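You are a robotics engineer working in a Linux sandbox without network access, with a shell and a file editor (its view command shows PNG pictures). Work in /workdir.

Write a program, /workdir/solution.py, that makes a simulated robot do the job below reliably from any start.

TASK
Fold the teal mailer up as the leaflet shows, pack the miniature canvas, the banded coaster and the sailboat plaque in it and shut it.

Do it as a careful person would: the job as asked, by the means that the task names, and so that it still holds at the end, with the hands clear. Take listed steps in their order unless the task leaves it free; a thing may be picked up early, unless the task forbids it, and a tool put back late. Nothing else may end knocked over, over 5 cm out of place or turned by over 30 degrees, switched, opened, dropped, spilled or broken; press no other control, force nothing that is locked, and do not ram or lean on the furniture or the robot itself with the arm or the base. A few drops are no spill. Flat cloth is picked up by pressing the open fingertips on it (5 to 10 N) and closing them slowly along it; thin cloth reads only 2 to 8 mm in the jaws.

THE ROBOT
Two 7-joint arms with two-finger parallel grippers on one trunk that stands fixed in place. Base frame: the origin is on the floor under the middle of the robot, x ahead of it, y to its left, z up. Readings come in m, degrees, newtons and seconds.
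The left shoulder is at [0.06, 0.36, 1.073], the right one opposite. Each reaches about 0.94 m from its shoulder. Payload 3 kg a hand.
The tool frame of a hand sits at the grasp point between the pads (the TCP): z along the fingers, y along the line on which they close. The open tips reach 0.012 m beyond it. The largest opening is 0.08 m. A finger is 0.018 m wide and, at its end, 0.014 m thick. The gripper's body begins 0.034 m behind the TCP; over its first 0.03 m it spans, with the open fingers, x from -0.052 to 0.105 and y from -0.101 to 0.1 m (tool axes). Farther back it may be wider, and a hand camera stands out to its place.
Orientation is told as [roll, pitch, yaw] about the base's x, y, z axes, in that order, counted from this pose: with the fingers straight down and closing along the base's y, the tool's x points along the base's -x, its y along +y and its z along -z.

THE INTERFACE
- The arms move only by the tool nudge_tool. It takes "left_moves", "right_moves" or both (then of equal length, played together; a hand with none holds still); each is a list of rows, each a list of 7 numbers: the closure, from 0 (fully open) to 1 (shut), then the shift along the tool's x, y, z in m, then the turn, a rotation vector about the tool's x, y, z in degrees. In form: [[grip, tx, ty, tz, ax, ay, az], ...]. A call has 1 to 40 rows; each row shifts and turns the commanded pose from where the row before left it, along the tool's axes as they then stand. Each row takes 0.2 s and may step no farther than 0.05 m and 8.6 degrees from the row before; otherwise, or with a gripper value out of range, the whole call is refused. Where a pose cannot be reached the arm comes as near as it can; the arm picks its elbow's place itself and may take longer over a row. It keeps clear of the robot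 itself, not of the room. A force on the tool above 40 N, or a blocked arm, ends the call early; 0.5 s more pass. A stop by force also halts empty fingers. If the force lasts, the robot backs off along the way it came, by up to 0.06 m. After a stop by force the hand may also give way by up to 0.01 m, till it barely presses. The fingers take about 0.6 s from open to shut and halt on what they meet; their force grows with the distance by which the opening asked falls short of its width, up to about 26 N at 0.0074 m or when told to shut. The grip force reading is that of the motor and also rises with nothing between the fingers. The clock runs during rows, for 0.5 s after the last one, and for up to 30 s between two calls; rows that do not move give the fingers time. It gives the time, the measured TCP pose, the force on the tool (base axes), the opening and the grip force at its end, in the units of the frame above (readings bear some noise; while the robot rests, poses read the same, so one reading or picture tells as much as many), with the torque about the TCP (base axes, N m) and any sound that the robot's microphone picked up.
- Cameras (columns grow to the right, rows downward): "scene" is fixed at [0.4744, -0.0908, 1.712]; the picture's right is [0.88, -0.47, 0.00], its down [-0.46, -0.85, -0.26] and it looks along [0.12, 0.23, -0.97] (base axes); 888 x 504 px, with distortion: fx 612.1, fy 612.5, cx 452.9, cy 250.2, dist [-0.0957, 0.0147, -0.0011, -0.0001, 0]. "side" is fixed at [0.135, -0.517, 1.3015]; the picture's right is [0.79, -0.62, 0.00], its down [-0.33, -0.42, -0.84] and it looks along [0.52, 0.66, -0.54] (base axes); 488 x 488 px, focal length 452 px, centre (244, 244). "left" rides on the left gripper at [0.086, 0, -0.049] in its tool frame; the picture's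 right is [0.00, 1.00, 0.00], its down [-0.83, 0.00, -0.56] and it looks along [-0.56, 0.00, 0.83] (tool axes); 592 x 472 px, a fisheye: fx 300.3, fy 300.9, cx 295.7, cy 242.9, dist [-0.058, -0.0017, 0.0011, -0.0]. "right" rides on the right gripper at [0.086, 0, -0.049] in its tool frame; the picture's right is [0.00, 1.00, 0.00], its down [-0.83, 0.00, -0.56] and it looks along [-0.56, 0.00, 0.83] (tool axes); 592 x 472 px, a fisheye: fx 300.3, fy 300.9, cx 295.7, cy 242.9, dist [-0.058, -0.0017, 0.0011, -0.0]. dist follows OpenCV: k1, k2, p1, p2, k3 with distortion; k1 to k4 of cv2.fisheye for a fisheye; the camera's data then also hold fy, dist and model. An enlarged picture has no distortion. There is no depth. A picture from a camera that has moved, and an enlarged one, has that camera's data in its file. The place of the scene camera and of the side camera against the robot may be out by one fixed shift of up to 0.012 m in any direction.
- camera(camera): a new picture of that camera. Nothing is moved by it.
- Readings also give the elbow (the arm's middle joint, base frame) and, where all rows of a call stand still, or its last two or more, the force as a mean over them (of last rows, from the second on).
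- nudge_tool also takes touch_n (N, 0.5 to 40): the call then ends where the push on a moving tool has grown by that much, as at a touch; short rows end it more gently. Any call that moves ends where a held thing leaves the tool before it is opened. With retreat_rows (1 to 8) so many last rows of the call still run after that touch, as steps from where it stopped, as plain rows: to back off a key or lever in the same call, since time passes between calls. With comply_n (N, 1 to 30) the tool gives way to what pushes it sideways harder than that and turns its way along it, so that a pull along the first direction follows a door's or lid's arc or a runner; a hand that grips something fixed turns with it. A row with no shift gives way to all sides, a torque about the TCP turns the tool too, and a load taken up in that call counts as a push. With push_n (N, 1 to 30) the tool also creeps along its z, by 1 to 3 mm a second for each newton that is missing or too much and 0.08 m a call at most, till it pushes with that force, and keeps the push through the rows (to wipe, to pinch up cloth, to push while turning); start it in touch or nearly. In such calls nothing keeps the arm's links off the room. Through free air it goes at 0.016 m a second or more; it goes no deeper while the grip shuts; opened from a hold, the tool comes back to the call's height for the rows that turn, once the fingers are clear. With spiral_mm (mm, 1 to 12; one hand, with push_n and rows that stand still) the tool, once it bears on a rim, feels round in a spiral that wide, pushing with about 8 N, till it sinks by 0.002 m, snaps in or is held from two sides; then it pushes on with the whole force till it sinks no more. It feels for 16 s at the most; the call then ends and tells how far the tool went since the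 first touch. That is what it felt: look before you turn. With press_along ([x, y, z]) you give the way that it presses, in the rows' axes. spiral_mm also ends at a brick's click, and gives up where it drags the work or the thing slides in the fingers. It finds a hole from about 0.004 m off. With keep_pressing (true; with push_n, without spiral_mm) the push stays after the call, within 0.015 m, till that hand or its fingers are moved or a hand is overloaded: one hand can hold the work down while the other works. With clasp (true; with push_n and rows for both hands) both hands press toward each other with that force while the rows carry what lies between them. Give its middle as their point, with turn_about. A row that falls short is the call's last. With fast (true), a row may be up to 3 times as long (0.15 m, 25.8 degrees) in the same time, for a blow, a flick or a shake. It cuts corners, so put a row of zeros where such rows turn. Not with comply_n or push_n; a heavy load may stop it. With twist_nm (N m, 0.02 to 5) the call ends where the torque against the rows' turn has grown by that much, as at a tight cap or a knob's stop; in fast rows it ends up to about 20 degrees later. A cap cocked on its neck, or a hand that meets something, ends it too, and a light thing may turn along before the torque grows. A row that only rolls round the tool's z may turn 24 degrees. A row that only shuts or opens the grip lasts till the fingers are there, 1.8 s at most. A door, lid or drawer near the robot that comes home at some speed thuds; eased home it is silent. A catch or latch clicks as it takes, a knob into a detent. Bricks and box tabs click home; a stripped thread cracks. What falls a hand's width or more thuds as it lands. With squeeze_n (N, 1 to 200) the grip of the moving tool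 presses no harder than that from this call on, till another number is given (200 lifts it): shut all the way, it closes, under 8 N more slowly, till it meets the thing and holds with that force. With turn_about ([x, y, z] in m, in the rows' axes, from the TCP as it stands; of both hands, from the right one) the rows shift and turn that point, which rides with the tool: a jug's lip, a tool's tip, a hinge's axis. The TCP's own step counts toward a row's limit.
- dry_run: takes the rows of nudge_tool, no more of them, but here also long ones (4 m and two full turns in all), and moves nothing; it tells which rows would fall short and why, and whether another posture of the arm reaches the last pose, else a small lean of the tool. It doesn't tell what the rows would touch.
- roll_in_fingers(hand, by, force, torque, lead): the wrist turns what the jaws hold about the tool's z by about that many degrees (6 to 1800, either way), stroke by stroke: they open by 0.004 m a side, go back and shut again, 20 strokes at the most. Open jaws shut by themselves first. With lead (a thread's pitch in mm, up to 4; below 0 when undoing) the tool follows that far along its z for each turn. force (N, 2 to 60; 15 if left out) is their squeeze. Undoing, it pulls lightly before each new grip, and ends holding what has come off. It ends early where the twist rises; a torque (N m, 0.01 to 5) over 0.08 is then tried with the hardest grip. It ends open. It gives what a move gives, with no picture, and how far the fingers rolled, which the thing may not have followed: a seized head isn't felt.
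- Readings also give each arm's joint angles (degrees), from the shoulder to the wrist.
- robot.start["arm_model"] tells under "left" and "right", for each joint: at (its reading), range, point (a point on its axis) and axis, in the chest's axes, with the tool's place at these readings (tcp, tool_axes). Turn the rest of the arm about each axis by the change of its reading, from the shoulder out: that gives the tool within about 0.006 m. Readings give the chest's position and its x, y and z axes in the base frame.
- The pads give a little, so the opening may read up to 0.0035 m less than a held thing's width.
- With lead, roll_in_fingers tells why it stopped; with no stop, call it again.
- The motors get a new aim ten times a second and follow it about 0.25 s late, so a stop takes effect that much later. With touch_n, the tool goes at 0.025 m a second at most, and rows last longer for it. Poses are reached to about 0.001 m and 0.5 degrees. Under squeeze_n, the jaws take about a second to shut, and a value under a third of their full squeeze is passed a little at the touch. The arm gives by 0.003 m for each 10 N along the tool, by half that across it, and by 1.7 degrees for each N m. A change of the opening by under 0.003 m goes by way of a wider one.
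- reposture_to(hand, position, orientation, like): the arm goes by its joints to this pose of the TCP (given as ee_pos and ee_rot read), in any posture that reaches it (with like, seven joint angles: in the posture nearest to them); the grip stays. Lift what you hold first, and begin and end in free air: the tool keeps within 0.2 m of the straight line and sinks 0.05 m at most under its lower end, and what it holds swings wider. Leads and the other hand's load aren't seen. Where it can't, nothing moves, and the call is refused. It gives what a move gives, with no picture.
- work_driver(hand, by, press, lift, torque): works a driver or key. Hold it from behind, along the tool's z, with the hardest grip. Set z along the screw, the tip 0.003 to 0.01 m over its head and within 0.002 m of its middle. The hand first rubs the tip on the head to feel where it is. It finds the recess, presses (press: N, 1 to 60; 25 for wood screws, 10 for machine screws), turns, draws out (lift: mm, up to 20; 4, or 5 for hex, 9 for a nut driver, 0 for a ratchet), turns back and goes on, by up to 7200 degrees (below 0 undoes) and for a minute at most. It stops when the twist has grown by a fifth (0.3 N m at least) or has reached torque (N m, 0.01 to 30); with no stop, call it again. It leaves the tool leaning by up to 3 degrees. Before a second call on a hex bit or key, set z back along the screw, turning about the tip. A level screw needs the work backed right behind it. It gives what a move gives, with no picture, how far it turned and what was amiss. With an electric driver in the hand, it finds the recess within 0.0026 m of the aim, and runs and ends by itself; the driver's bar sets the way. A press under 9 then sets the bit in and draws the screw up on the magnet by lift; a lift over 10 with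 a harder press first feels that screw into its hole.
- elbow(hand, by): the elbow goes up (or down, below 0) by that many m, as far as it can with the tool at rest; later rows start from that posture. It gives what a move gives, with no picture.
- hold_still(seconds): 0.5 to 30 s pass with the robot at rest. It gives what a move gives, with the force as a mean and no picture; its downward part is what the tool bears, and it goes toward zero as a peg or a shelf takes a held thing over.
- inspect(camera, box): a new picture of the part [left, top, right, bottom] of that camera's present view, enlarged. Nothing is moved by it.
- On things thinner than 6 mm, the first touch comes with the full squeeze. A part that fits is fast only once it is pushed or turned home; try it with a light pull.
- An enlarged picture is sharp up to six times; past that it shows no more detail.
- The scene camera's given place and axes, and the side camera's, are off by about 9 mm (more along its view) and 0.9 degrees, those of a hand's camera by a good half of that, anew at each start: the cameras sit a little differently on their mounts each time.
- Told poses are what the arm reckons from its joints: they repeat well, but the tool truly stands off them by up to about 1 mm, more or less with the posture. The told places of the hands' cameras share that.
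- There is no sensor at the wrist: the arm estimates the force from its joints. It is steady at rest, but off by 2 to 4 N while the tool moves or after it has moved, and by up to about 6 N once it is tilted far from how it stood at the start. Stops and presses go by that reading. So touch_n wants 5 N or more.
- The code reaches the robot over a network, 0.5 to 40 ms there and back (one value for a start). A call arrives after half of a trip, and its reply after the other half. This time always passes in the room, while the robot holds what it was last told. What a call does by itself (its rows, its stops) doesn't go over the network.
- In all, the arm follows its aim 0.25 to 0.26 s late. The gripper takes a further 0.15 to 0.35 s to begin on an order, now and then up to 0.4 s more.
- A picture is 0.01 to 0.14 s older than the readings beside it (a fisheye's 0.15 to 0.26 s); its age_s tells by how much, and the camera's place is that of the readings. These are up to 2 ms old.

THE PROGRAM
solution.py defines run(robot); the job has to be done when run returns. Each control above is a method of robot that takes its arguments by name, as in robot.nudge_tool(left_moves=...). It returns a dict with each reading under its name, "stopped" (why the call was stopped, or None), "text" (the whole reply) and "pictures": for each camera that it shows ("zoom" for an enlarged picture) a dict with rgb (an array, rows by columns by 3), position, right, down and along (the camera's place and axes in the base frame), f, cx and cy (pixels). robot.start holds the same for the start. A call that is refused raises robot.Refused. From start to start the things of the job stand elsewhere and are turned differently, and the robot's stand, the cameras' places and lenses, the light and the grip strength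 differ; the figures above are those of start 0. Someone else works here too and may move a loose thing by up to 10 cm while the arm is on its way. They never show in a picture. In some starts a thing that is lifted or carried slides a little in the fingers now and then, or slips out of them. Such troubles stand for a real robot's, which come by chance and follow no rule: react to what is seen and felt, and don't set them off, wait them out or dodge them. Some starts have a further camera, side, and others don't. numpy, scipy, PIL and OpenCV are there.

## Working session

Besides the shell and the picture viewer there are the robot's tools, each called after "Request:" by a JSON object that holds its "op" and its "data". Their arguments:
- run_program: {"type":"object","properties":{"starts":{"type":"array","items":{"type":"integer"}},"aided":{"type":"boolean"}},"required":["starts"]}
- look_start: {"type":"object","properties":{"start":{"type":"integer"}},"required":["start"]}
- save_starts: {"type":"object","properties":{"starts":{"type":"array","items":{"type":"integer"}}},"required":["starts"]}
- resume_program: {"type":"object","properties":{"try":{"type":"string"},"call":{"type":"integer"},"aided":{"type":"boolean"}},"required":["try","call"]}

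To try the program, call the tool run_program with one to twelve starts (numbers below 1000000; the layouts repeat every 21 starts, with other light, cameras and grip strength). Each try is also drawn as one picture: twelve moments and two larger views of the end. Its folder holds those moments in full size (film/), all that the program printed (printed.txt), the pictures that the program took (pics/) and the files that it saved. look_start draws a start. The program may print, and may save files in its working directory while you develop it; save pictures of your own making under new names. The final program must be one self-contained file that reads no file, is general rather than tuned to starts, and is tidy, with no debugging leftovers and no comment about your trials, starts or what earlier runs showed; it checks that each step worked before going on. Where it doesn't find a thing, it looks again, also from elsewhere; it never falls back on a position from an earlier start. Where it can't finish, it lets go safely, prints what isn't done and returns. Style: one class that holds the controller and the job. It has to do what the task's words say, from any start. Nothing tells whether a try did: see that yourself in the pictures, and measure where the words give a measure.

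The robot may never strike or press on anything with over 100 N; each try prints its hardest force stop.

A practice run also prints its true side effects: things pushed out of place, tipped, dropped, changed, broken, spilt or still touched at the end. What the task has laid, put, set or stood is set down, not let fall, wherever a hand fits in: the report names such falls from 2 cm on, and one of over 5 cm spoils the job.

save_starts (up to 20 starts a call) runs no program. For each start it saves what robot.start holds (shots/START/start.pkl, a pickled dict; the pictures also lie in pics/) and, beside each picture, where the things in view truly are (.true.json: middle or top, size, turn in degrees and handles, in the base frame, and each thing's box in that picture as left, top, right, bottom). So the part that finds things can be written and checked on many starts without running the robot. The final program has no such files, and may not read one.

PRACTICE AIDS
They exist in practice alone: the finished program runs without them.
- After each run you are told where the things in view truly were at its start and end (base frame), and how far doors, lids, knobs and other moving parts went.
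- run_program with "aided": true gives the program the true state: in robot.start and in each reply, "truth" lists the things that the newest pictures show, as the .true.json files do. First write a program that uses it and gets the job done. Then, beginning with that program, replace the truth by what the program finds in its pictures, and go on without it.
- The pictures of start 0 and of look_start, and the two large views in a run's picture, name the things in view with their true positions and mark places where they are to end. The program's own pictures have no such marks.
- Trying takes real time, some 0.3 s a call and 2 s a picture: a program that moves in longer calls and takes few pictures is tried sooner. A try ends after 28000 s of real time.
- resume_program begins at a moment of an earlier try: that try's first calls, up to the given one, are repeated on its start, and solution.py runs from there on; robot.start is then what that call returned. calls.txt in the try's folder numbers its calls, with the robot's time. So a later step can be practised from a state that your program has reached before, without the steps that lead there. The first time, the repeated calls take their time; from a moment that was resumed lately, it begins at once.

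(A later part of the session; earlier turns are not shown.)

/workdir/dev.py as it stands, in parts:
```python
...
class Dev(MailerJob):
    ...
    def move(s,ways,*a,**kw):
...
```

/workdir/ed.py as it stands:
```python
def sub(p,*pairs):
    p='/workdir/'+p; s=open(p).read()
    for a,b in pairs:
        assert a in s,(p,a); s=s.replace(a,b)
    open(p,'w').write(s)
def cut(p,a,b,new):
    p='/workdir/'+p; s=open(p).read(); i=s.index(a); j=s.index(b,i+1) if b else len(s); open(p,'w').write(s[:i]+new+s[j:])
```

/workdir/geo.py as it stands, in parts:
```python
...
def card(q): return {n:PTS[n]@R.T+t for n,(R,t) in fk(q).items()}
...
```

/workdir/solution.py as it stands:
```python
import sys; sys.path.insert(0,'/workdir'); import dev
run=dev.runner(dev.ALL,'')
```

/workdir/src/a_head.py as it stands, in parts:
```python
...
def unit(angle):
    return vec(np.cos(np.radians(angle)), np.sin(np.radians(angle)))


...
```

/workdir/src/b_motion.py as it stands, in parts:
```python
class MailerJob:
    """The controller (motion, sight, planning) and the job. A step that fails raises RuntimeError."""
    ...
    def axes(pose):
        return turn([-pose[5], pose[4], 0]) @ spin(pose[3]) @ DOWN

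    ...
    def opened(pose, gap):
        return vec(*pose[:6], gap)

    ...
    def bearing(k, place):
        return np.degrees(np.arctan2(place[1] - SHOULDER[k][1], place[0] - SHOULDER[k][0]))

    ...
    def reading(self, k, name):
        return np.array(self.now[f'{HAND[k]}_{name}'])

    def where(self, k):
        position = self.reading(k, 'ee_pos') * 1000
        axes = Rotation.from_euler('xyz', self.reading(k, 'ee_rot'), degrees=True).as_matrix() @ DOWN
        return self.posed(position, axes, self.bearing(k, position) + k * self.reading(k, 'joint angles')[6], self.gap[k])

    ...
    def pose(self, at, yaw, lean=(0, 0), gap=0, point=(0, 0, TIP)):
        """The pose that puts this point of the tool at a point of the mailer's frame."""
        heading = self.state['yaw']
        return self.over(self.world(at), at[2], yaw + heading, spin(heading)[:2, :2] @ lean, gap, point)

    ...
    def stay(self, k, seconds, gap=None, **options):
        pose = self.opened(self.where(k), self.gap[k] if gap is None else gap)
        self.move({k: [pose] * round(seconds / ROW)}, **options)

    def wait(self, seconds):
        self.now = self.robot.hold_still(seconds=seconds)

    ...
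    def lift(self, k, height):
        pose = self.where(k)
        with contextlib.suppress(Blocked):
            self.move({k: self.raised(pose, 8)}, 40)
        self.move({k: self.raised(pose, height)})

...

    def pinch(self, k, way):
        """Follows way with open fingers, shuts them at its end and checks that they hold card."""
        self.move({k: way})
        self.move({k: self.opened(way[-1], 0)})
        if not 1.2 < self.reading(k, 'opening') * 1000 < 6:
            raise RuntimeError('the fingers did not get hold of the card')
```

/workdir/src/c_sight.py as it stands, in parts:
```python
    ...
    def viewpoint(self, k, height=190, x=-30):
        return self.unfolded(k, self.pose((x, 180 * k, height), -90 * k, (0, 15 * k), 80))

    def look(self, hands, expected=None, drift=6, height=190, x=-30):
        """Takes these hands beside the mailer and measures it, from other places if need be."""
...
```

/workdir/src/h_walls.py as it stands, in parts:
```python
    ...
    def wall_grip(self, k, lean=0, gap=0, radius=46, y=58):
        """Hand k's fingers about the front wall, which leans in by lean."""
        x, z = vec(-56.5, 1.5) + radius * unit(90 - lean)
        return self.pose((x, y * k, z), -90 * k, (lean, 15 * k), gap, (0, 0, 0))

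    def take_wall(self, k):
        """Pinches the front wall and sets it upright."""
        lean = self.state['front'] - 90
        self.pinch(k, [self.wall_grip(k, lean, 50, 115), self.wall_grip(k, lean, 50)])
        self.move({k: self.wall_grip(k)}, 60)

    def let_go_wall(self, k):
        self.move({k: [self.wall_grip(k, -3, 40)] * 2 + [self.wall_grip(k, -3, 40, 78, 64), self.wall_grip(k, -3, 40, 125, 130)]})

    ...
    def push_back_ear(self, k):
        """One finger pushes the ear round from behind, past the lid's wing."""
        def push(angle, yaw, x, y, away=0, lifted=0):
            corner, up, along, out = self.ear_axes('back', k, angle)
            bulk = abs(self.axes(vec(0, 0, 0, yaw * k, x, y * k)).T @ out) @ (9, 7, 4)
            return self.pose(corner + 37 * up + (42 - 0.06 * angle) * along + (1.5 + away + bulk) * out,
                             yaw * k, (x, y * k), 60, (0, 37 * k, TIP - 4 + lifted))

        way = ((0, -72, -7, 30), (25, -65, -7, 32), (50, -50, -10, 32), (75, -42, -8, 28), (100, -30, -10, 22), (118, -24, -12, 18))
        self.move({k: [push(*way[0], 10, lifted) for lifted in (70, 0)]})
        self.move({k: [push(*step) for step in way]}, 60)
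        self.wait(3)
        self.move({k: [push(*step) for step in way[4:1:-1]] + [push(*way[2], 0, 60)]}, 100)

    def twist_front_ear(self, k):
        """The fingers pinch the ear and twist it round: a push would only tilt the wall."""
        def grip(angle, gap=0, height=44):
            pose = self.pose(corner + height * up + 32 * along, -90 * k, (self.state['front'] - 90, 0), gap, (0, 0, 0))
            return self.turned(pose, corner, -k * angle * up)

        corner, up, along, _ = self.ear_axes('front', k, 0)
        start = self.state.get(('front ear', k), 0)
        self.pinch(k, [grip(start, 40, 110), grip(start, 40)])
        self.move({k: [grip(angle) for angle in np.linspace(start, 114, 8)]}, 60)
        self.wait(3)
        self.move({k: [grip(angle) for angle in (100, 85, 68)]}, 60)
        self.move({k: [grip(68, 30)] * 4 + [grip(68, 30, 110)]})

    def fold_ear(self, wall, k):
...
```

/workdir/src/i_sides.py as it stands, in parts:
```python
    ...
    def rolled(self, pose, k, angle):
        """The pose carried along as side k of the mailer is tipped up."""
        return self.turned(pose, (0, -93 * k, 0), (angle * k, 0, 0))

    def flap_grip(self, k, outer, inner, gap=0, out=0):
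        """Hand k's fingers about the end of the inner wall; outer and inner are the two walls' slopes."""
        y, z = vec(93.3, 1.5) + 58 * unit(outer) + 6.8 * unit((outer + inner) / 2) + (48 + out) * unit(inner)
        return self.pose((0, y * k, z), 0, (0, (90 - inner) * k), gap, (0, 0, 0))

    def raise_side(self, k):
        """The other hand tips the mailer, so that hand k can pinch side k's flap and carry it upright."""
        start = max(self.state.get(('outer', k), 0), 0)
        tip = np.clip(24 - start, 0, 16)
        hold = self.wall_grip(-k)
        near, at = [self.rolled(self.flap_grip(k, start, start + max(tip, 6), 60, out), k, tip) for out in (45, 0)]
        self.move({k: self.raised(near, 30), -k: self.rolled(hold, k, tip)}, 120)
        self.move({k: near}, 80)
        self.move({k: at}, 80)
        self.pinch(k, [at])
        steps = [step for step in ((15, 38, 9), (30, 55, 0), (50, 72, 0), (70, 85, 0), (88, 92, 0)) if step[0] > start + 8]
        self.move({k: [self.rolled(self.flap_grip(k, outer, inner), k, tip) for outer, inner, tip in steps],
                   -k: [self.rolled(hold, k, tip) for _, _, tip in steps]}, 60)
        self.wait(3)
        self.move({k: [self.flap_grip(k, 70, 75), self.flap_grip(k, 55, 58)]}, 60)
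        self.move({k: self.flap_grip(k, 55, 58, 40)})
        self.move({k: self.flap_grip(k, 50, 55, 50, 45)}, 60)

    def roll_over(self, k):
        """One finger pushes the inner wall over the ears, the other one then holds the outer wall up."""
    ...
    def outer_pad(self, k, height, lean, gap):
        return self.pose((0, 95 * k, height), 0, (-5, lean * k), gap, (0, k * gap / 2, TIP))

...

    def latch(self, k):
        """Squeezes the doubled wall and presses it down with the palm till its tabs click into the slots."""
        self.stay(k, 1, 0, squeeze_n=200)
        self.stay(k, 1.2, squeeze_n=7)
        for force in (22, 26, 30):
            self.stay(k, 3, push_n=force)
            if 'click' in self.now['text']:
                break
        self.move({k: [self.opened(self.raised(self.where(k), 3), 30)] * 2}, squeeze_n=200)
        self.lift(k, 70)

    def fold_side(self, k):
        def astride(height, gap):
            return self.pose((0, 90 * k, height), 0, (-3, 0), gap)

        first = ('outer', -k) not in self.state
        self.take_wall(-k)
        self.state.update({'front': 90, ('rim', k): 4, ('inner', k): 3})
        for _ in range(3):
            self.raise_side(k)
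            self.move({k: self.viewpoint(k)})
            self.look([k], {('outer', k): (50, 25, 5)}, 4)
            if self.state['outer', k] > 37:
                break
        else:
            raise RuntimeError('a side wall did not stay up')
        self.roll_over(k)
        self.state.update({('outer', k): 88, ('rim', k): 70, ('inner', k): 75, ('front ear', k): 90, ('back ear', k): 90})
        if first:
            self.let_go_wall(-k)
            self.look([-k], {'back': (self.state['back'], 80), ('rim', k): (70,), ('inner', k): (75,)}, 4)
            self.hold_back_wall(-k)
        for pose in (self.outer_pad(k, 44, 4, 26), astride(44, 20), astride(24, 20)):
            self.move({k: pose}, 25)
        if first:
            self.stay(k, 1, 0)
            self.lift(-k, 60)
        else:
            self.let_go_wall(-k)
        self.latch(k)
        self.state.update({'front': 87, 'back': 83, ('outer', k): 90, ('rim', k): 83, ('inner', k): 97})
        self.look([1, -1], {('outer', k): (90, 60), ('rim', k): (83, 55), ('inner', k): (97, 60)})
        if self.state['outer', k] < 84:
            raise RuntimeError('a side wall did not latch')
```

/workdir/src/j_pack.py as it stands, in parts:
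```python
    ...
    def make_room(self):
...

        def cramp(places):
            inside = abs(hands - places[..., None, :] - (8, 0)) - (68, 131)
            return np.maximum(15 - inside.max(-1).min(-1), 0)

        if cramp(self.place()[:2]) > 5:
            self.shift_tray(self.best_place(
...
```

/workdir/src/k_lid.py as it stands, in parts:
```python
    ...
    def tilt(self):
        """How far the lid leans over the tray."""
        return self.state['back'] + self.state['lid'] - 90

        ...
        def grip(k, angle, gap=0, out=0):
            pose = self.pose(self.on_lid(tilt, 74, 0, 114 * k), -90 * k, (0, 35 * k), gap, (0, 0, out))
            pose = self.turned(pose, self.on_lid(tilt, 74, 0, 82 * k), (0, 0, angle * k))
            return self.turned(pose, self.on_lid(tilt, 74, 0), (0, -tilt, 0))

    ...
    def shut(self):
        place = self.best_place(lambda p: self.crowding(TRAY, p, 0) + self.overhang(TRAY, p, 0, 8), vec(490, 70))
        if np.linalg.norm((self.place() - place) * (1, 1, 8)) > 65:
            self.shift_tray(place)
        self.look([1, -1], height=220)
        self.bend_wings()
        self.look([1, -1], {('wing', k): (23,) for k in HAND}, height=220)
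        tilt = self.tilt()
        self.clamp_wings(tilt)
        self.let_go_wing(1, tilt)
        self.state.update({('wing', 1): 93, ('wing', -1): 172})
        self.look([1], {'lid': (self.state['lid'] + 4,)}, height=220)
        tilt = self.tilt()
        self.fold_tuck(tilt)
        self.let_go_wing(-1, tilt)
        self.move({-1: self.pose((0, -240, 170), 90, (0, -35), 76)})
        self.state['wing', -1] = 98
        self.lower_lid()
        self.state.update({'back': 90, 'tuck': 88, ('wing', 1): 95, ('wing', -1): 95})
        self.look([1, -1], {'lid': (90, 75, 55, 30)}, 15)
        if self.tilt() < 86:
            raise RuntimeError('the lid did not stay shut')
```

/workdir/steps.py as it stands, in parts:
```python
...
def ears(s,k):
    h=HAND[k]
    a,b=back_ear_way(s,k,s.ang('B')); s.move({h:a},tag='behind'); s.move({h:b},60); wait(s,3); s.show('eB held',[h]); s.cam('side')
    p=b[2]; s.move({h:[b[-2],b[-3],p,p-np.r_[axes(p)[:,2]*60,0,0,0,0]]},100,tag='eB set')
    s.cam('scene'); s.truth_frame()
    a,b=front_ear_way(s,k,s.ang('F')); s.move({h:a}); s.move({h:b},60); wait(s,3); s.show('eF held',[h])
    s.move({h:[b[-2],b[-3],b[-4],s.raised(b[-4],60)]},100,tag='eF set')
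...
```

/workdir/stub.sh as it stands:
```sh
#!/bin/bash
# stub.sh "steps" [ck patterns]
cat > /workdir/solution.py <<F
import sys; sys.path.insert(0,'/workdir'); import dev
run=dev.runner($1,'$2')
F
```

```bash
cd /workdir; python3 - <<'E'
from ed import *
sub('src/k_lid.py',("self.tilt() < 86","self.tilt() < 80"))
cut('src/i_sides.py',"        near, at = [self.rolled(","        steps = [step for","""        y, z = vec(-93, 0) + 186.3 * unit(0.7 * tip) + 122 * unit(start + 0.7 * tip)

        def hook(out, up=0):
            return self.pose((0, (y + out) * k, max(z - 30, 30) + up), 0, (0, 40 * k), 70, (0, 35 * k, TIP))

        self.move({k: hook(25, 60), -k: self.rolled(hold, k, tip)}, 120)
        self.move({k: [hook(25), hook(-12)]}, 80)
        self.pinch(k, [self.rolled(self.flap_grip(k, start, start + max(tip, 6), 70), k, 0.85 * tip)])
""")
sub('src/i_sides.py',("    def flap_grip(self, k, outer, inner, gap=0, out=0):","    def flap_grip(self, k, outer, inner, gap=0, out=0):"))
cut('src/i_sides.py',"        for pose in (self.outer_pad(k, 44, 4, 26)","        self.latch(k)","""        self.double_wall(k)
        if first:
            self.lift(-k, 60)
        else:
            self.let_go_wall(-k)
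""")
sub('src/i_sides.py',("""        def astride(height, gap):
            return self.pose((0, 90 * k, height), 0, (-3, 0), gap)

""",""),
("""    def latch(self, k):""",'''    def double_wall(self, k):
        """The fingers work their way down both sides of the wall and squeeze the inner wall against the ears."""
        def astride(height):
            return self.pose((0, 90 * k, height), 0, (-3, 0), 20)

        self.move({k: [self.outer_pad(k, 44, 4, 26), astride(44)]}, 25)
        for _ in range(4):
            self.move({k: astride(24)}, 12, touch_n=9)
            self.stay(k, 1.2, 0)
            if self.where(k)[2] < TABLE + TIP + 28:
                return
            self.stay(k, 1, 20)
        raise RuntimeError('an inner wall did not go down')

    def latch(self, k):'''),
("""        self.stay(k, 1, 0, squeeze_n=200)
        self.stay(k, 1.2, squeeze_n=7)""","""        self.stay(k, 1.2, squeeze_n=7)"""))
sub('src/j_pack.py',("""
        def cramp(places):
            inside = abs(hands - places[..., None, :] - (8, 0)) - (68, 131)
            return np.maximum(15 - inside.max(-1).min(-1), 0)
""","""        arms = np.vstack([grip[:2] - np.arange(0, 241, 20)[:, None] * unit(self.bearing(-1, grip)) for grip in grips])

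        def cramp(places):
            off_tray = abs(hands - places[..., None, :] - (8, 0)) - (68, 131)
            off_lid = np.maximum(abs(arms - places[..., None, :] - (78, 0)) - (22, 110), 0)
            return (np.maximum(15 - off_tray.max(-1).min(-1), 0)
                    + np.maximum(75 - np.linalg.norm(off_lid, axis=-1).min(-1), 0))
"""))
E
grep -n "CHECKPOINT" runs/111_start{3,4,6,7,9}/log.txt | grep -E "fold_ears|fold_side1" | cut -c1-70; ./stub.sh "dev.ALL[7:]" "111"; python3 -c "
import dev,types,numpy as np
s=dev.MailerJob(types.SimpleNamespace(start={})); k=-1
p=s.pose((0,-200,30),0,(0,40*k),70,(0,35*k,12.4)); print(p, s.axes(p))"
```

```text
runs/111_start3/log.txt:153:[334 #196] CHECKPOINT fold_ears 196 {'x': 
runs/111_start4/log.txt:118:[262 #157] CHECKPOINT fold_ears 157 {'x': 
runs/111_start4/log.txt:190:[402 #241] CHECKPOINT fold_side1 241 {'x':
runs/111_start6/log.txt:127:[286 #169] CHECKPOINT fold_ears 169 {'x': 
runs/111_start7/log.txt:143:[298 #185] CHECKPOINT fold_ears 185 {'x': 
runs/111_start9/log.txt:109:[239 #147] CHECKPOINT fold_ears 147 {'x': 
[   0.     -181.159   801.9965    0.        0.      -40.       70.    ] [[-1.      0.      0.    ]
 [ 0.      0.766   0.6428]
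 [ 0.      0.6428 -0.766 ]]
```

```bash
cd /workdir; ./stub.sh "dev.ALL[7:9]" "111"
```

```text
(no output)
```

Request:
{"op": "resume_program", "data": {"try": "runs/111_start9", "call": 147, "aided": true}}

```text
start 9: the program ran to its end; ended at 353 s after 67 calls; force stops 1, the hardest at 40 N; side effects: mailer front is still touched; mailer left inner is still touched; picture: runs/112_start9/film.png
truly, at the start (base frame, m): teal mailer middle [0.386, 0.145, 0.741], turned -97.0 degrees; miniature canvas middle [0.359, -0.134, 0.748], turned 41.0 degrees; teal mailer inside top [0.39, 0.144, 0.743], turned -97.0 degrees; banded coaster middle [0.556, -0.099, 0.748], turned 23.0 degrees; sailboat plaque middle [0.49, -0.12, 0.749], turned 89.0 degrees; teal mailer left back ear middle [0.484, 0.248, 0.741], turned to 0.0 degrees (shut 90.0, open 0.0); teal mailer left lid wing middle [0.568, 0.225, 0.741], turned to 0.0 degrees (shut 90.0, open 0.0); teal mailer left wall top middle [0.406, 0.298, 0.741], turned to 0.0 degrees (shut 90.0, open 0.0); teal mailer left outer wall middle [0.401, 0.266, 0.741], turned to -0.0 degrees (shut 90.0, open 0.0); teal mailer left inner wall middle [0.41, 0.33, 0.741], turned to 0.0 degrees (shut 90.0, open 0.0); teal mailer back wall middle [0.471, 0.134, 0.741], turned to -0.0 degrees (shut 90.0, open 0.0); teal mailer lid middle [0.554, 0.123, 0.741], turned to -0.0 degrees (shut 90.0, open 0.0); holed disc middle [0.535, 0.459, 0.75], turned -90.0 degrees; teal mailer left front ear middle [0.317, 0.269, 0.741], turned to -0.0 degrees (shut 90.0, open 0.0); teal mailer tuck flap middle [0.634, 0.113, 0.741], turned to -0.0 degrees (shut 90.0, open 0.0); top knob middle [0.37, 0.464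, 0.76], turned -90.0 degrees
truly, at the end (base frame, m): teal mailer middle [0.547, 0.143, 0.758], turned -88.0 degrees; miniature canvas middle [0.359, -0.134, 0.748], turned 41.0 degrees; teal mailer inside top [0.551, 0.143, 0.76], turned -88.0 degrees; banded coaster middle [0.556, -0.099, 0.748], turned 23.0 degrees; sailboat plaque middle [0.49, -0.12, 0.749], turned 89.0 degrees; teal mailer left inner wall middle [0.544, 0.265, 0.838], turned to -3.4 degrees (shut 90.0, open 0.0); teal mailer right front ear middle [0.516, 0.048, 0.772], turned to 89.4 degrees (shut 90.0, open 0.0); teal mailer left wall top middle [0.543, 0.281, 0.81], turned to 88.5 degrees (shut 90.0, open 0.0); teal mailer front wall middle [0.488, 0.136, 0.787], turned to 83.6 degrees (shut 90.0, open 0.0); teal mailer left outer wall middle [0.544, 0.259, 0.791], turned to 23.8 degrees (shut 90.0, open 0.0); teal mailer left front ear middle [0.508, 0.234, 0.806], turned to 68.3 degrees (shut 90.0, open 0.0); teal mailer left back ear middle [0.581, 0.237, 0.806], turned to 67.6 degrees (shut 90.0, open 0.0); teal mailer right inner wall middle [0.55, 0.053, 0.773], turned to 94.6 degrees (shut 90.0, open 0.0); teal mailer right wall top middle [0.551, 0.044, 0.8], turned to 84.7 degrees (shut 90.0, open 0.0); teal mailer right outer wall middle [0.55, 0.046, 0.77], turned to 89.4 degrees (shut 90.0, open 0.0); teal mailer left lid wing middle [0.612, 0.227, 0.888], turned to 0.0 degrees (shut 90.0, open 0.0)
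truly, parts that move: teal mailer left back ear turns from 90 (shut) to 0 (open) degrees: 0 at the start, -0.2 to 118.1 on the way, 67.6 at the end; teal mailer left lid wing turns from 90 (shut) to 0 (open) degrees: 0 at the start, 0 to 0.1 on the way, 0 at the end; teal mailer left wall top turns from 90 (shut) to 0 (open) degrees: 0 at the start, -0.7 to 88.5 on the way, 88.5 at the end; teal mailer left outer wall turns from 90 (shut) to 0 (open) degrees: -0 at the start, -6 to 23.8 on the way, 23.8 at the end; teal mailer left inner wall turns from 90 (shut) to 0 (open) degrees: 0 at the start, -6 to 10.7 on the way, -3.4 at the end; teal mailer back wall turns from 90 (shut) to 0 (open) degrees: -0 at the start, -0 to 91.3 on the way, 83.6 at the end; teal mailer lid turns from 90 (shut) to 0 (open) degrees: -0 at the start, -0.1 to 3.3 on the way, 3.3 at the end; teal mailer left front ear turns from 90 (shut) to 0 (open) degrees: -0 at the start, -16.9 to 114 on the way, 68.3 at the end
resumed 111_start9/ck_fold_ears.pkl 0.2
FAILED fold_side(1) 353 Blocked('stopped in row 11 (right hand): the force on the tool passed its limit at 40 N (the readings are from after the stop); the commanded pose is now the measured one')
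```

```bash
cd /workdir; grep "^\[" runs/112*/log.txt | sed 's/ q\[[^]]*\]//g'| cut -c1-170 | head -60
```

```text
[241 #148]   pinch<take_wall |L [-61 54 35] F[ 2 -3 1] op50.1
[243 #149]   pinch<take_wall |L [-61 55 35] F[ 2 -3 0] op2.8
[243 #150]   take_wall<fold_side |L [-57 55 36] F[ 1 -2 1] op2.8
[246 #151]   raise_side<fold_side |R [ 1 -207 112] F[2 4 2] op69.7 |L [-56 66 45] F[ 2 -3 3] op2.8
[248 #152]   raise_side<fold_side |R [ 0 -171 53] F[1 3 1] op69.7
[249 #153]   pinch<raise_side |R [ 1 -182 79] F[3 3 1] op69.7
[251 #154]   pinch<raise_side |R [ 0 -181 79] F[2 3 1] op2.5
[254 #155]   raise_side<fold_side |R [ 1 -95 105] F[0 0 4] op2.5 |L [-57 56 35] F[ 2 1 -1] op2.8
[259 #157]   raise_side<fold_side |R [ 2 -151 85] F[ 2 -4 7] op2.5
[261 #158]   raise_side<fold_side |R [ -3 -147 81] F[1 2 0] op39.5
[262 #159]   raise_side<fold_side |R [ 0 -181 117] F[1 4 0] op49.6
[265 #160]   fold_side<<module> |R [ -29 -181 190] F[0 2 0] op79.5
[266 #161]   look<fold_side |R [ -30 -180 190] F[-1 2 0] op79.5
[267 #164] FIT fold_side True x=540 y=153 yaw=1 eRF=63(-23) eLF=68(+4) Rt=7(-7) Ri=6(+7) Ro=43
[271 #165]   roll_over<fold_side |R [ 1 -238 39] F[0 2 1] op39.5
[275 #166]   roll_over<fold_side |R [ 2 -76 61] F[2 0 5] op39.5
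[276 #167]   roll_over<fold_side |R [ 0 -74 46] F[2 0 6] op40.0
[278 #168]   let_go_wall<fold_side |L [-62 126 114] F[ 2 -3 1] op39.8
[280 #169]   look<fold_side |L [-31 181 191] F[ 1 -2 0] op79.8
[281 #172] FIT fold_side True x=540(+2) y=154 yaw=2 B=66 eRB=90(-3) eLF=68(+4) Rt=58(+22) Ri=73(-9) Ro=85(-5)
[285 #173]   hold_back_wall<fold_side |L [ 43 109 67] F[ 1 -2 0] op0.0
[286 #174]   hold_back_wall<fold_side |L [ 43 109 63] F[ 1 -2 2] op0.0 stopped in row 6 (left hand): F changed by as much as was as
[289 #175]   hold_back_wall<fold_side |L [ 20 109 50] F[ 1 -2 3] op0.0
[291 #176]   double_wall<fold_side |R [ 0 -89 45] F[1 5 1] op19.6
[293 #177]   double_wall<fold_side |R [ -1 -90 23] F[0 2 2] op20.2
[295 #178]   stay<double_wall |R [ -1 -92 23] F[ 0 -1 -1] op8.7
[296 #179]   lift<fold_side |L [ 20 108 53] F[ 1 -2 2] op0.0
[297 #180]   lift<fold_side |L [ 21 108 107] F[ 2 -4 3] op0.0
[298 #181]   stay<latch |R [ -1 -90 23] F[ 0 2 -1] op9.0
[302 #182]   stay<latch |R [ 1 -90 17] F[-6 -4 22] op9.2
[306 #183]   stay<latch |R [ 1 -90 16] F[-6 -3 24] op9.5 heard: click, click
[306 #184]   latch<fold_side |R [ 2 -88 15] F[ 1 1 17] op30.5
[307 #185]   lift<latch |R [ 1 -90 15] F[3 3 3] op30.5
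[308 #186]   lift<latch |R [ 0 -89 83] F[0 2 0] op30.5
[311 #187]   look<fold_side |L [-31 181 190] F[ 1 -2 0] op80.1 |R [ -29 -180 190] F[ 1 2 -1] op79.8
[312 #191] FIT fold_side True x=542 y=155 yaw=2 B=89 eLF=68(+5) Rt=87 Ri=97(+4) Ro=86(-3)
[312 #191] CHECKPOINT fold_sidem1 191 {'x': 541, 'y': 154, 'yaw': 2, 'Lt': 1, 'Li': 0, 'Ro': 90, 'Rt': 86, 'Ri': 93, 'eLF': 64, 'eLB': 64, 'eRF': 90, 'wL': 0, 'wR': -2, '
[315 #192]   pinch<take_wall |R [-59 -55 36] F[ 2 3 -1] op49.8
[317 #193]   pinch<take_wall |R [-59 -55 35] F[ 1 2 -1] op2.8
[318 #194]   take_wall<fold_side |R [-57 -54 36] F[0 3 0] op2.8
[320 #195]   raise_side<fold_side |L [ 0 208 113] F[ 2 -3 2] op70.0 |R [-56 -66 45] F[0 1 2] op2.8
[322 #196]   raise_side<fold_side |L [ 0 170 52] F[ 1 -2 2] op70.0
[324 #197]   pinch<raise_side |L [ 0 183 79] F[ 2 -2 1] op70.0
[325 #198]   pinch<raise_side |L [ 0 179 79] F[ 3 -4 3] op2.8
[330 #200]   raise_side<fold_side |L [ 0 94 102] F[ 1 -2 0] op0.0 |R [-56 -55 38] F[2 0 4] op2.8
[330 #200]   raise_side<fold_side |L [ 0 94 102] F[ 1 -2 0] op0.0 |R [-56 -55 38] F[2 0 4] op2.8
[335 #202]   raise_side<fold_side |L [ 1 149 85] F[ 2 -3 0] op0.0
[336 #203]   raise_side<fold_side |L [ 0 150 84] F[ 2 -2 0] op40.0
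[337 #204]   raise_side<fold_side |L [ 0 181 118] F[ 2 -3 1] op50.1
[340 #205]   fold_side<<module> |L [-30 181 190] F[ 1 -1 1] op80.1
[341 #206]   look<fold_side |L [-30 179 191] F[ 2 -1 0] op80.1
[342 #209] FIT fold_side True x=544(+2) y=150(-8) yaw=2 F=87(-3) B=85(+2) lid=0(-3) Ri=97(+4) Ro=86(-4) Li=2(+3) Lo=30
[346 #210]   raise_side<fold_side |L [ 1 197 114] F[ 2 -3 2] op70.0 |R [-56 -53 38] F[-2 5 8] op2.8
[347 #211]   raise_side<fold_side |L [ -1 160 53] F[ 3 -2 1] op70.0
[348 #212]   pinch<raise_side |L [ 1 178 56] F[ 2 -5 8] op70.0
[350 #213]   pinch<raise_side |L [ 0 180 54] F[ 3 -1 4] op2.8
[353 #214]   raise_side<fold_side |L [ 3 108 102] F[ 3 10 2] op10.6 |R [-58 -65 38] F[-2 -7 2] op3.9 stopped in row 11 (right hand): F passed its limit at 40 N (
[353 #214] Traceback (most recent call last):
```

```bash
cd /workdir; grep -E "#(198|200|202) ?\]" runs/112*/log.txt | cut -c1-330; ls runs/112_start9 runs/112_start9/film; tail -22 runs/112_start9/calls.txt | cut -c1-260
```

```text
[325 #198]   pinch<raise_side |L [ 0 179 79] F[ 3 -4 3] op2.8 q[-40 30 24 129 56 60 -60]
[330 #200]   raise_side<fold_side |L [ 0 94 102] F[ 1 -2 0] op0.0 q[ 8 13 5 139 -6 29 20] |R [-56 -55 38] F[2 0 4] op2.8 q[ 30 37 16 117 6 17 -55]
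[330 #200]   raise_side<fold_side |L [ 0 94 102] F[ 1 -2 0] op0.0 q[ 8 13 5 139 -6 29 20] |R [-56 -55 38] F[2 0 4] op2.8 q[ 30 37 16 117 6 17 -55]
[335 #202]   raise_side<fold_side |L [ 1 149 85] F[ 2 -3 0] op0.0 q[-22 18 22 138 48 36 -42]
runs/112_start9:
calls.txt
ck_fold_sidem1.pkl
film
film.png
log.txt
look0164.pkl
look0172.pkl
look0191.pkl
look0209.pkl
pics
printed.txt
solution.py

runs/112_start9/film:
00_0s.png
01_26s.png
02_52s.png
03_73s.png
04_94s.png
05_124s.png
06_153s.png
07_191s.png
08_227s.png
09_267s.png
10_312s.png
11_353s.png
193 316.9 s nudge_tool
194 317.6 s nudge_tool
195 320.5 s nudge_tool
196 322.4 s nudge_tool
197 323.7 s nudge_tool
198 325.1 s nudge_tool
199 328.9 s nudge_tool
200 329.6 s nudge_tool
201 333.1 s hold_still
202 334.8 s nudge_tool
203 336.1 s nudge_tool
204 337.4 s nudge_tool
205 340.3 s nudge_tool
206 341.0 s nudge_tool
207 342.0 s hold_still
208 342.0 s camera
209 342.1 s camera
210 345.5 s nudge_tool
211 347.4 s nudge_tool
212 348.3 s nudge_tool
213 349.6 s nudge_tool
214 352.6 s nudge_tool
```

```bash
cd /workdir; python3 - <<'E'
from ed import *
cut('src/i_sides.py',"        self.take_wall(-k)\n        self.state.update({'front': 90, ('rim', k): 4","        self.roll_over(k)","""        self.state.update({('rim', k): 4, ('inner', k): 3})
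        for _ in range(4):
            self.take_wall(-k)
            self.state['front'] = 90
            held = self.raise_side(k)
            self.move({k: self.viewpoint(k)})
            self.look([k], {('outer', k): (50, 25, 5)}, 4)
            if held and self.state['outer', k] > 37:
                break
            self.let_go_wall(-k)
            self.look([1, -1], {('outer', k): (self.state['outer', k],), ('rim', k): (10, 40), 'front': (85,)})
        else:
            raise RuntimeError('a side wall did not stay up')
""")
sub('src/i_sides.py',("""        self.pinch(k, [self.rolled(self.flap_grip(k, start, start + max(tip, 6), 70), k, 0.85 * tip)])
""","""        at = self.rolled(self.flap_grip(k, start, start + max(tip, self.state['rim', k] + 3), 70), k, 0.85 * tip)
        if not self.pinch(k, [at]):
            self.move({k: [at] * 4 + [hook(25, 60)], -k: hold}, 80)
            return False
"""),
("""        self.wait(3)
        self.move({k: [self.flap_grip(k, 70, 75)""","""        self.wait(3)
        held = self.holds_card(k)
        self.move({k: [self.flap_grip(k, 70, 75)"""),
("""        self.move({k: self.flap_grip(k, 50, 55, 50, 45)}, 60)
""","""        self.move({k: self.flap_grip(k, 50, 55, 50, 45)}, 60)
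        return held
"""),
("carry it upright.\"\"\"","carry it upright.\n\n        Returns whether the flap was held all the way.\n        \"\"\""))
cut('src/b_motion.py',"    def pinch(self, k, way):",None,'''    def holds_card(self, k):
        return 1.2 < self.reading(k, 'opening') * 1000 < 6

    def pinch(self, k, way):
        """Follows way with open fingers and shuts them at its end. Returns whether they hold card."""
        self.move({k: way})
        self.move({k: self.opened(way[-1], 0)})
        return self.holds_card(k)

''')
sub('src/h_walls.py',("""        self.pinch(k, [self.wall_grip(k, lean, 50, 115), self.wall_grip(k, lean, 50)])
""","""        if not self.pinch(k, [self.wall_grip(k, lean, 50, 115), self.wall_grip(k, lean, 50)]):
            raise RuntimeError('the fingers did not get hold of the front wall')
"""),
("""        self.pinch(k, [grip(start, 40, 110), grip(start, 40)])
        self.move({k: [grip(angle) for angle in np.linspace(start, 114, 8)]}, 60)
        self.wait(3)
        self.move({k: [grip(angle) for angle in (100, 85, 68)]}, 60)
        self.move({k: [grip(68, 30)] * 4 + [grip(68, 30, 110)]})
""","""        if self.pinch(k, [grip(start, 40, 110), grip(start, 40)]):
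            self.move({k: [grip(angle) for angle in np.linspace(start, 114, 8)]}, 60)
            self.wait(3)
            self.move({k: [grip(angle) for angle in (100, 85, 68)]}, 60)
            start = 68
        self.move({k: [grip(start, 30)] * 4 + [grip(start, 30, 110)]})
"""))
E
./stub.sh "dev.ALL" ""; python3 -c "import dev"
```

```text
(no output)
```

Request:
{"op": "run_program", "data": {"starts": [0,2,5,8,10,12,13,14,16,17,18,20], "aided": true}}

```text
start 0: the program ran to its end; ended at 589 s after 403 calls; force stops 0; side effects: miniature canvas was let fall 2 cm into its place; picture: runs/113_start0/film.png
truly, at the start (base frame, m): teal mailer middle [0.53, 0.16, 0.741], turned -85.0 degrees; miniature canvas middle [0.781, -0.11, 0.748], turned -43.0 degrees; teal mailer inside top [0.534, 0.161, 0.743], turned -85.0 degrees; banded coaster middle [0.53, -0.142, 0.748], turned 116.0 degrees; sailboat plaque middle [0.678, -0.086, 0.749], turned -98.0 degrees; teal mailer front wall middle [0.445, 0.153, 0.741], turned to 0.0 degrees (shut 90.0, open 0.0); teal mailer left outer wall middle [0.52, 0.282, 0.741], turned to -0.0 degrees (shut 90.0, open 0.0); teal mailer back wall middle [0.615, 0.168, 0.741], turned to -0.0 degrees (shut 90.0, open 0.0); teal mailer left front ear middle [0.437, 0.268, 0.741], turned to -0.0 degrees (shut 90.0, open 0.0); teal mailer left back ear middle [0.604, 0.282, 0.741], turned to 0.0 degrees (shut 90.0, open 0.0); teal mailer left wall top middle [0.517, 0.315, 0.741], turned to 0.0 degrees (shut 90.0, open 0.0); teal mailer right outer wall middle [0.54, 0.038, 0.741], turned to -0.0 degrees (shut 90.0, open 0.0); teal mailer left inner wall middle [0.514, 0.346, 0.741], turned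 to 0.0 degrees (shut 90.0, open 0.0); teal mailer right front ear middle [0.456, 0.039, 0.741], turned to -0.0 degrees (shut 90.0, open 0.0); teal mailer right back ear middle [0.624, 0.053, 0.741], turned to 0.0 degrees (shut 90.0, open 0.0); teal mailer lid middle [0.699, 0.175, 0.741], turned to -0.0 degrees (shut 90.0, open 0.0)
truly, at the end (base frame, m): teal mailer middle [0.498, 0.079, 0.741], turned -90.0 degrees; miniature canvas middle [0.489, 0.117, 0.751], turned 0.0 degrees; teal mailer inside top [0.502, 0.079, 0.743], turned -90.0 degrees; banded coaster middle [0.524, 0.042, 0.751], turned 116.0 degrees; sailboat plaque middle [0.469, 0.042, 0.752], turned -89.0 degrees; holed disc middle [0.635, 0.459, 0.75], turned -90.0 degrees; spacer tube middle [0.47, 0.538, 0.787], turned -90.0 degrees; top knob middle [0.47, 0.464, 0.76], turned -90.0 degrees; cast iron foot middle [0.615, 0.612, 0.819], turned -90.0 degrees; ball ring middle [0.47, 0.612, 0.76], turned -90.0 degrees; peg board middle [0.47, 0.612, 0.753], turned -90.0 degrees; bearing washer middle [0.47, 0.686, 0.759], turned -90.0 degrees; brush carousel leaflet middle [0.898, 0.612, 0.873], turned -90.0 degrees; teal mailer left wall top middle [0.499, 0.169, 0.8], turned to 88.8 degrees (shut 90.0, open 0.0); teal mailer left back ear middle [0.532, 0.169, 0.77], turned to 89.5 degrees (shut 90.0, open 0.0); teal mailer left outer wall middle [0.499, 0.173, 0.771], turned to 89.5 degrees (shut 90.0, open 0.0)
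truly, parts that move: teal mailer front wall turns from 90 (shut) to 0 (open) degrees: 0 at the start, -36 to 141.9 on the way, 89.1 at the end; teal mailer left outer wall turns from 90 (shut) to 0 (open) degrees: -0 at the start, -4.1 to 90.4 on the way, 89.5 at the end; teal mailer back wall turns from 90 (shut) to 0 (open) degrees: -0 at the start, -0 to 91.5 on the way, 88 at the end; teal mailer left front ear turns from 90 (shut) to 0 (open) degrees: -0 at the start, -11.2 to 113.6 on the way, 89.5 at the end; teal mailer left back ear turns from 90 (shut) to 0 (open) degrees: 0 at the start, -0.2 to 117.8 on the way, 89.5 at the end; teal mailer left wall top turns from 90 (shut) to 0 (open) degrees: 0 at the start, -0.7 to 97 on the way, 88.8 at the end; teal mailer right outer wall turns from 90 (shut) to 0 (open) degrees: -0 at the start, -0.8 to 90.5 on the way, 89.6 at the end; teal mailer left inner wall turns from 90 (shut) to 0 (open) degrees: 0 at the start, -7.1 to 108.6 on the way, 90.5 at the end
OK 589

start 2: the program ran to its end; ended at 705 s after 456 calls; force stops 0; side effects: none; picture: runs/113_start2/film.png
truly, at the start (base frame, m): teal mailer middle [0.585, 0.11, 0.741], turned 23.0 degrees; miniature canvas middle [0.769, -0.124, 0.748], turned -76.0 degrees; teal mailer inside top [0.584, 0.114, 0.743], turned 23.0 degrees; banded coaster middle [0.613, -0.133, 0.748], turned 173.0 degrees; sailboat plaque middle [0.525, -0.132, 0.749], turned 41.0 degrees; teal mailer back wall middle [0.552, 0.189, 0.741], turned to -0.0 degrees (shut 90.0, open 0.0); teal mailer right back ear middle [0.659, 0.232, 0.741], turned to 0.0 degrees (shut 90.0, open 0.0); teal mailer lid middle [0.52, 0.267, 0.741], turned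 to -0.0 degrees (shut 90.0, open 0.0); teal mailer right lid wing middle [0.615, 0.307, 0.741], turned to 0.0 degrees (shut 90.0, open 0.0); teal mailer right outer wall middle [0.698, 0.157, 0.741], turned to -0.0 degrees (shut 90.0, open 0.0); teal mailer left back ear middle [0.447, 0.144, 0.741], turned to 0.0 degrees (shut 90.0, open 0.0); teal mailer right wall top middle [0.728, 0.17, 0.741], turned to 0.0 degrees (shut 90.0, open 0.0); teal mailer left lid wing middle [0.424, 0.228, 0.741], turned to 0.0 degrees (shut 90.0, open 0.0); teal mailer tuck flap middle [0.489, 0.341, 0.741], turned to -0.0 degrees (shut 90.0, open 0.0); teal mailer front wall middle [0.618, 0.032, 0.741], turned to 0.0 degrees (shut 90.0, open 0.0); teal mailer left outer wall middle [0.472, 0.063, 0.741], turned to -0.0 degrees (shut 90.0, open 0.0)
truly, at the end (base frame, m): teal mailer middle [0.499, 0.083, 0.741], turned -92.0 degrees; miniature canvas middle [0.504, 0.119, 0.751], turned 180.0 degrees; teal mailer inside top [0.503, 0.082, 0.743], turned -92.0 degrees; banded coaster middle [0.521, 0.042, 0.751], turned 168.0 degrees; sailboat plaque middle [0.472, 0.053, 0.752], turned 87.0 degrees; holed disc middle [0.635, 0.459, 0.75], turned -90.0 degrees; spacer tube middle [0.47, 0.538, 0.787], turned -90.0 degrees; top knob middle [0.47, 0.464, 0.76], turned -90.0 degrees; cast iron foot middle [0.615, 0.612, 0.819], turned -90.0 degrees; ball ring middle [0.47, 0.612, 0.76], turned -90.0 degrees; peg board middle [0.47, 0.612, 0.753], turned -90.0 degrees; bearing washer middle [0.47, 0.686, 0.759], turned -90.0 degrees; brush carousel leaflet middle [0.898, 0.612, 0.873], turned -90.0 degrees; teal mailer left wall top middle [0.503, 0.173, 0.8], turned to 84.5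 degrees (shut 90.0, open 0.0); teal mailer left back ear middle [0.534, 0.172, 0.769], turned to 89.5 degrees (shut 90.0, open 0.0); teal mailer left outer wall middle [0.503, 0.176, 0.771], turned to 89.5 degrees (shut 90.0, open 0.0)
truly, parts that move: teal mailer back wall turns from 90 (shut) to 0 (open) degrees: -0 at the start, -0 to 91.5 on the way, 89.5 at the end; teal mailer right back ear turns from 90 (shut) to 0 (open) degrees: 0 at the start, 0 to 118.6 on the way, 89.5 at the end; teal mailer lid turns from 90 (shut) to 0 (open) degrees: -0 at the start, -0 to 92.9 on the way, 92.9 at the end; teal mailer right lid wing turns from 90 (shut) to 0 (open) degrees: 0 at the start, -4.1 to 172 on the way, 103.2 at the end; teal mailer right outer wall turns from 90 (shut) to 0 (open) degrees: -0 at the start, -2.3 to 90.5 on the way, 89.6 at the end; teal mailer left back ear turns from 90 (shut) to 0 (open) degrees: 0 at the start, -0.2 to 118.3 on the way, 89.5 at the end; teal mailer right wall top turns from 90 (shut) to 0 (open) degrees: 0 at the start, -0.5 to 83.6 on the way, 79.8 at the end; teal mailer left lid wing turns from 90 (shut) to 0 (open) degrees: 0 at the start, 0 to 172 on the way, 92.6 at the end
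OK 705

start 5: the program ran to its end; ended at 449 s after 284 calls; force stops 0; side effects: none; picture: runs/113_start5/film.png
truly, at the start (base frame, m): teal mailer middle [0.668, 0.042, 0.741], turned -152.0 degrees; miniature canvas middle [0.689, -0.295, 0.748], turned 144.0 degrees; teal mailer inside top [0.67, 0.038, 0.743], turned -152.0 degrees; banded coaster middle [0.58, -0.223, 0.748], turned -61.0 degrees; sailboat plaque middle [0.435, -0.096, 0.749], turned 19.0 degrees; teal mailer right lid wing middle [0.658, -0.157, 0.741], turned to 0.0 degrees (shut 90.0, open 0.0); teal mailer tuck flap middle [0.787, -0.178, 0.741], turned to -0.0 degrees (shut 90.0, open 0.0); teal mailer right back ear middle [0.607, -0.087, 0.741], turned to 0.0 degrees (shut 90.0, open 0.0); teal mailer lid middle [0.749, -0.107, 0.741], turned to -0.0 degrees (shut 90.0, open 0.0); teal mailer right front ear middle [0.527, 0.061, 0.741], turned to -0.0 degrees (shut 90.0, open 0.0); teal mailer front wall middle [0.628, 0.117, 0.741], turned to 0.0 degrees (shut 90.0, open 0.0); mailer leaflet middle [0.944, -0.266, 0.873], turned -133.0 degrees; teal mailer right inner wall middle [0.504, -0.047, 0.741], turned to 0.0 degrees (shut 90.0, open 0.0); teal mailer back wall middle [0.709, -0.033, 0.741], turned to -0.0 degrees (shut 90.0, open 0.0); teal mailer right wall top middle [0.532, -0.032, 0.741], turned to 0.0 degrees (shut 90.0, open 0.0); teal mailer right outer wall middle [0.56, -0.016, 0.741], turned to -0.0 degrees (shut 90.0, open 0.0)
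truly, at the end (base frame, m): teal mailer middle [0.701, 0.023, 0.741], turned -89.0 degrees; miniature canvas middle [0.689, -0.295, 0.748], turned 144.0 degrees; teal mailer inside top [0.705, 0.023, 0.743], turned -89.0 degrees; banded coaster middle [0.58, -0.223, 0.748], turned -61.0 degrees; sailboat plaque middle [0.435, -0.096, 0.749], turned 19.0 degrees; teal mailer left lid wing middle [0.763, 0.127, 0.855], turned to 0.0 degrees (shut 90.0, open 0.0); teal mailer right lid wing middle [0.766, -0.079, 0.855], turned to -1.3 degrees (shut 90.0, open 0.0); teal mailer left inner wall middle [0.699, 0.197, 0.774], turned to -1.5 degrees (shut 90.0, open 0.0); teal mailer right wall top middle [0.702, -0.067, 0.8], turned to 85.4 degrees (shut 90.0, open 0.0); teal mailer left front ear middle [0.665, 0.123, 0.769], turned to 63.6 degrees (shut 90.0, open 0.0); teal mailer right outer wall middle [0.702, -0.071, 0.771], turned to 89.5 degrees (shut 90.0, open 0.0); teal mailer left wall top middle [0.699, 0.176, 0.751], turned to 42.8 degrees (shut 90.0, open 0.0); teal mailer right front ear middle [0.67, -0.068, 0.769], turned to 89.5 degrees (shut 90.0, open 0.0); teal mailer right inner wall middle [0.702, -0.063, 0.772], turned to 93.8 degrees (shut 90.0, open 0.0); teal mailer left back ear middle [0.737, 0.123, 0.772], turned to 66.3 degrees (shut 90.0, open 0.0); teal mailer right back ear middle [0.737, -0.067, 0.772], turned to 89.4 degrees (shut 90.0, open 0.0)
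truly, parts that move: teal mailer right lid wing turns from 90 (shut) to 0 (open) degrees: 0 at the start, -3.5 to 0.2 on the way, -1.3 at the end; teal mailer tuck flap turns from 90 (shut) to 0 (open) degrees: -0 at the start, -0 to 0.2 on the way, 0.1 at the end; teal mailer right back ear turns from 90 (shut) to 0 (open) degrees: 0 at the start, -0.2 to 119.6 on the way, 89.4 at the end; teal mailer lid turns from 90 (shut) to 0 (open) degrees: -0 at the start, -0 to 5.7 on the way, 5.7 at the end; teal mailer right front ear turns from 90 (shut) to 0 (open) degrees: -0 at the start, -10.6 to 113.9 on the way, 89.5 at the end; teal mailer front wall turns from 90 (shut) to 0 (open) degrees: 0 at the start, -36.1 to 141.5 on the way, 89.2 at the end; teal mailer right inner wall turns from 90 (shut) to 0 (open) degrees: 0 at the start, -3.9 to 121.2 on the way, 93.8 at the end; teal mailer back wall turns from 90 (shut) to 0 (open) degrees: -0 at the start, -0 to 91.2 on the way, 83.7 at the end
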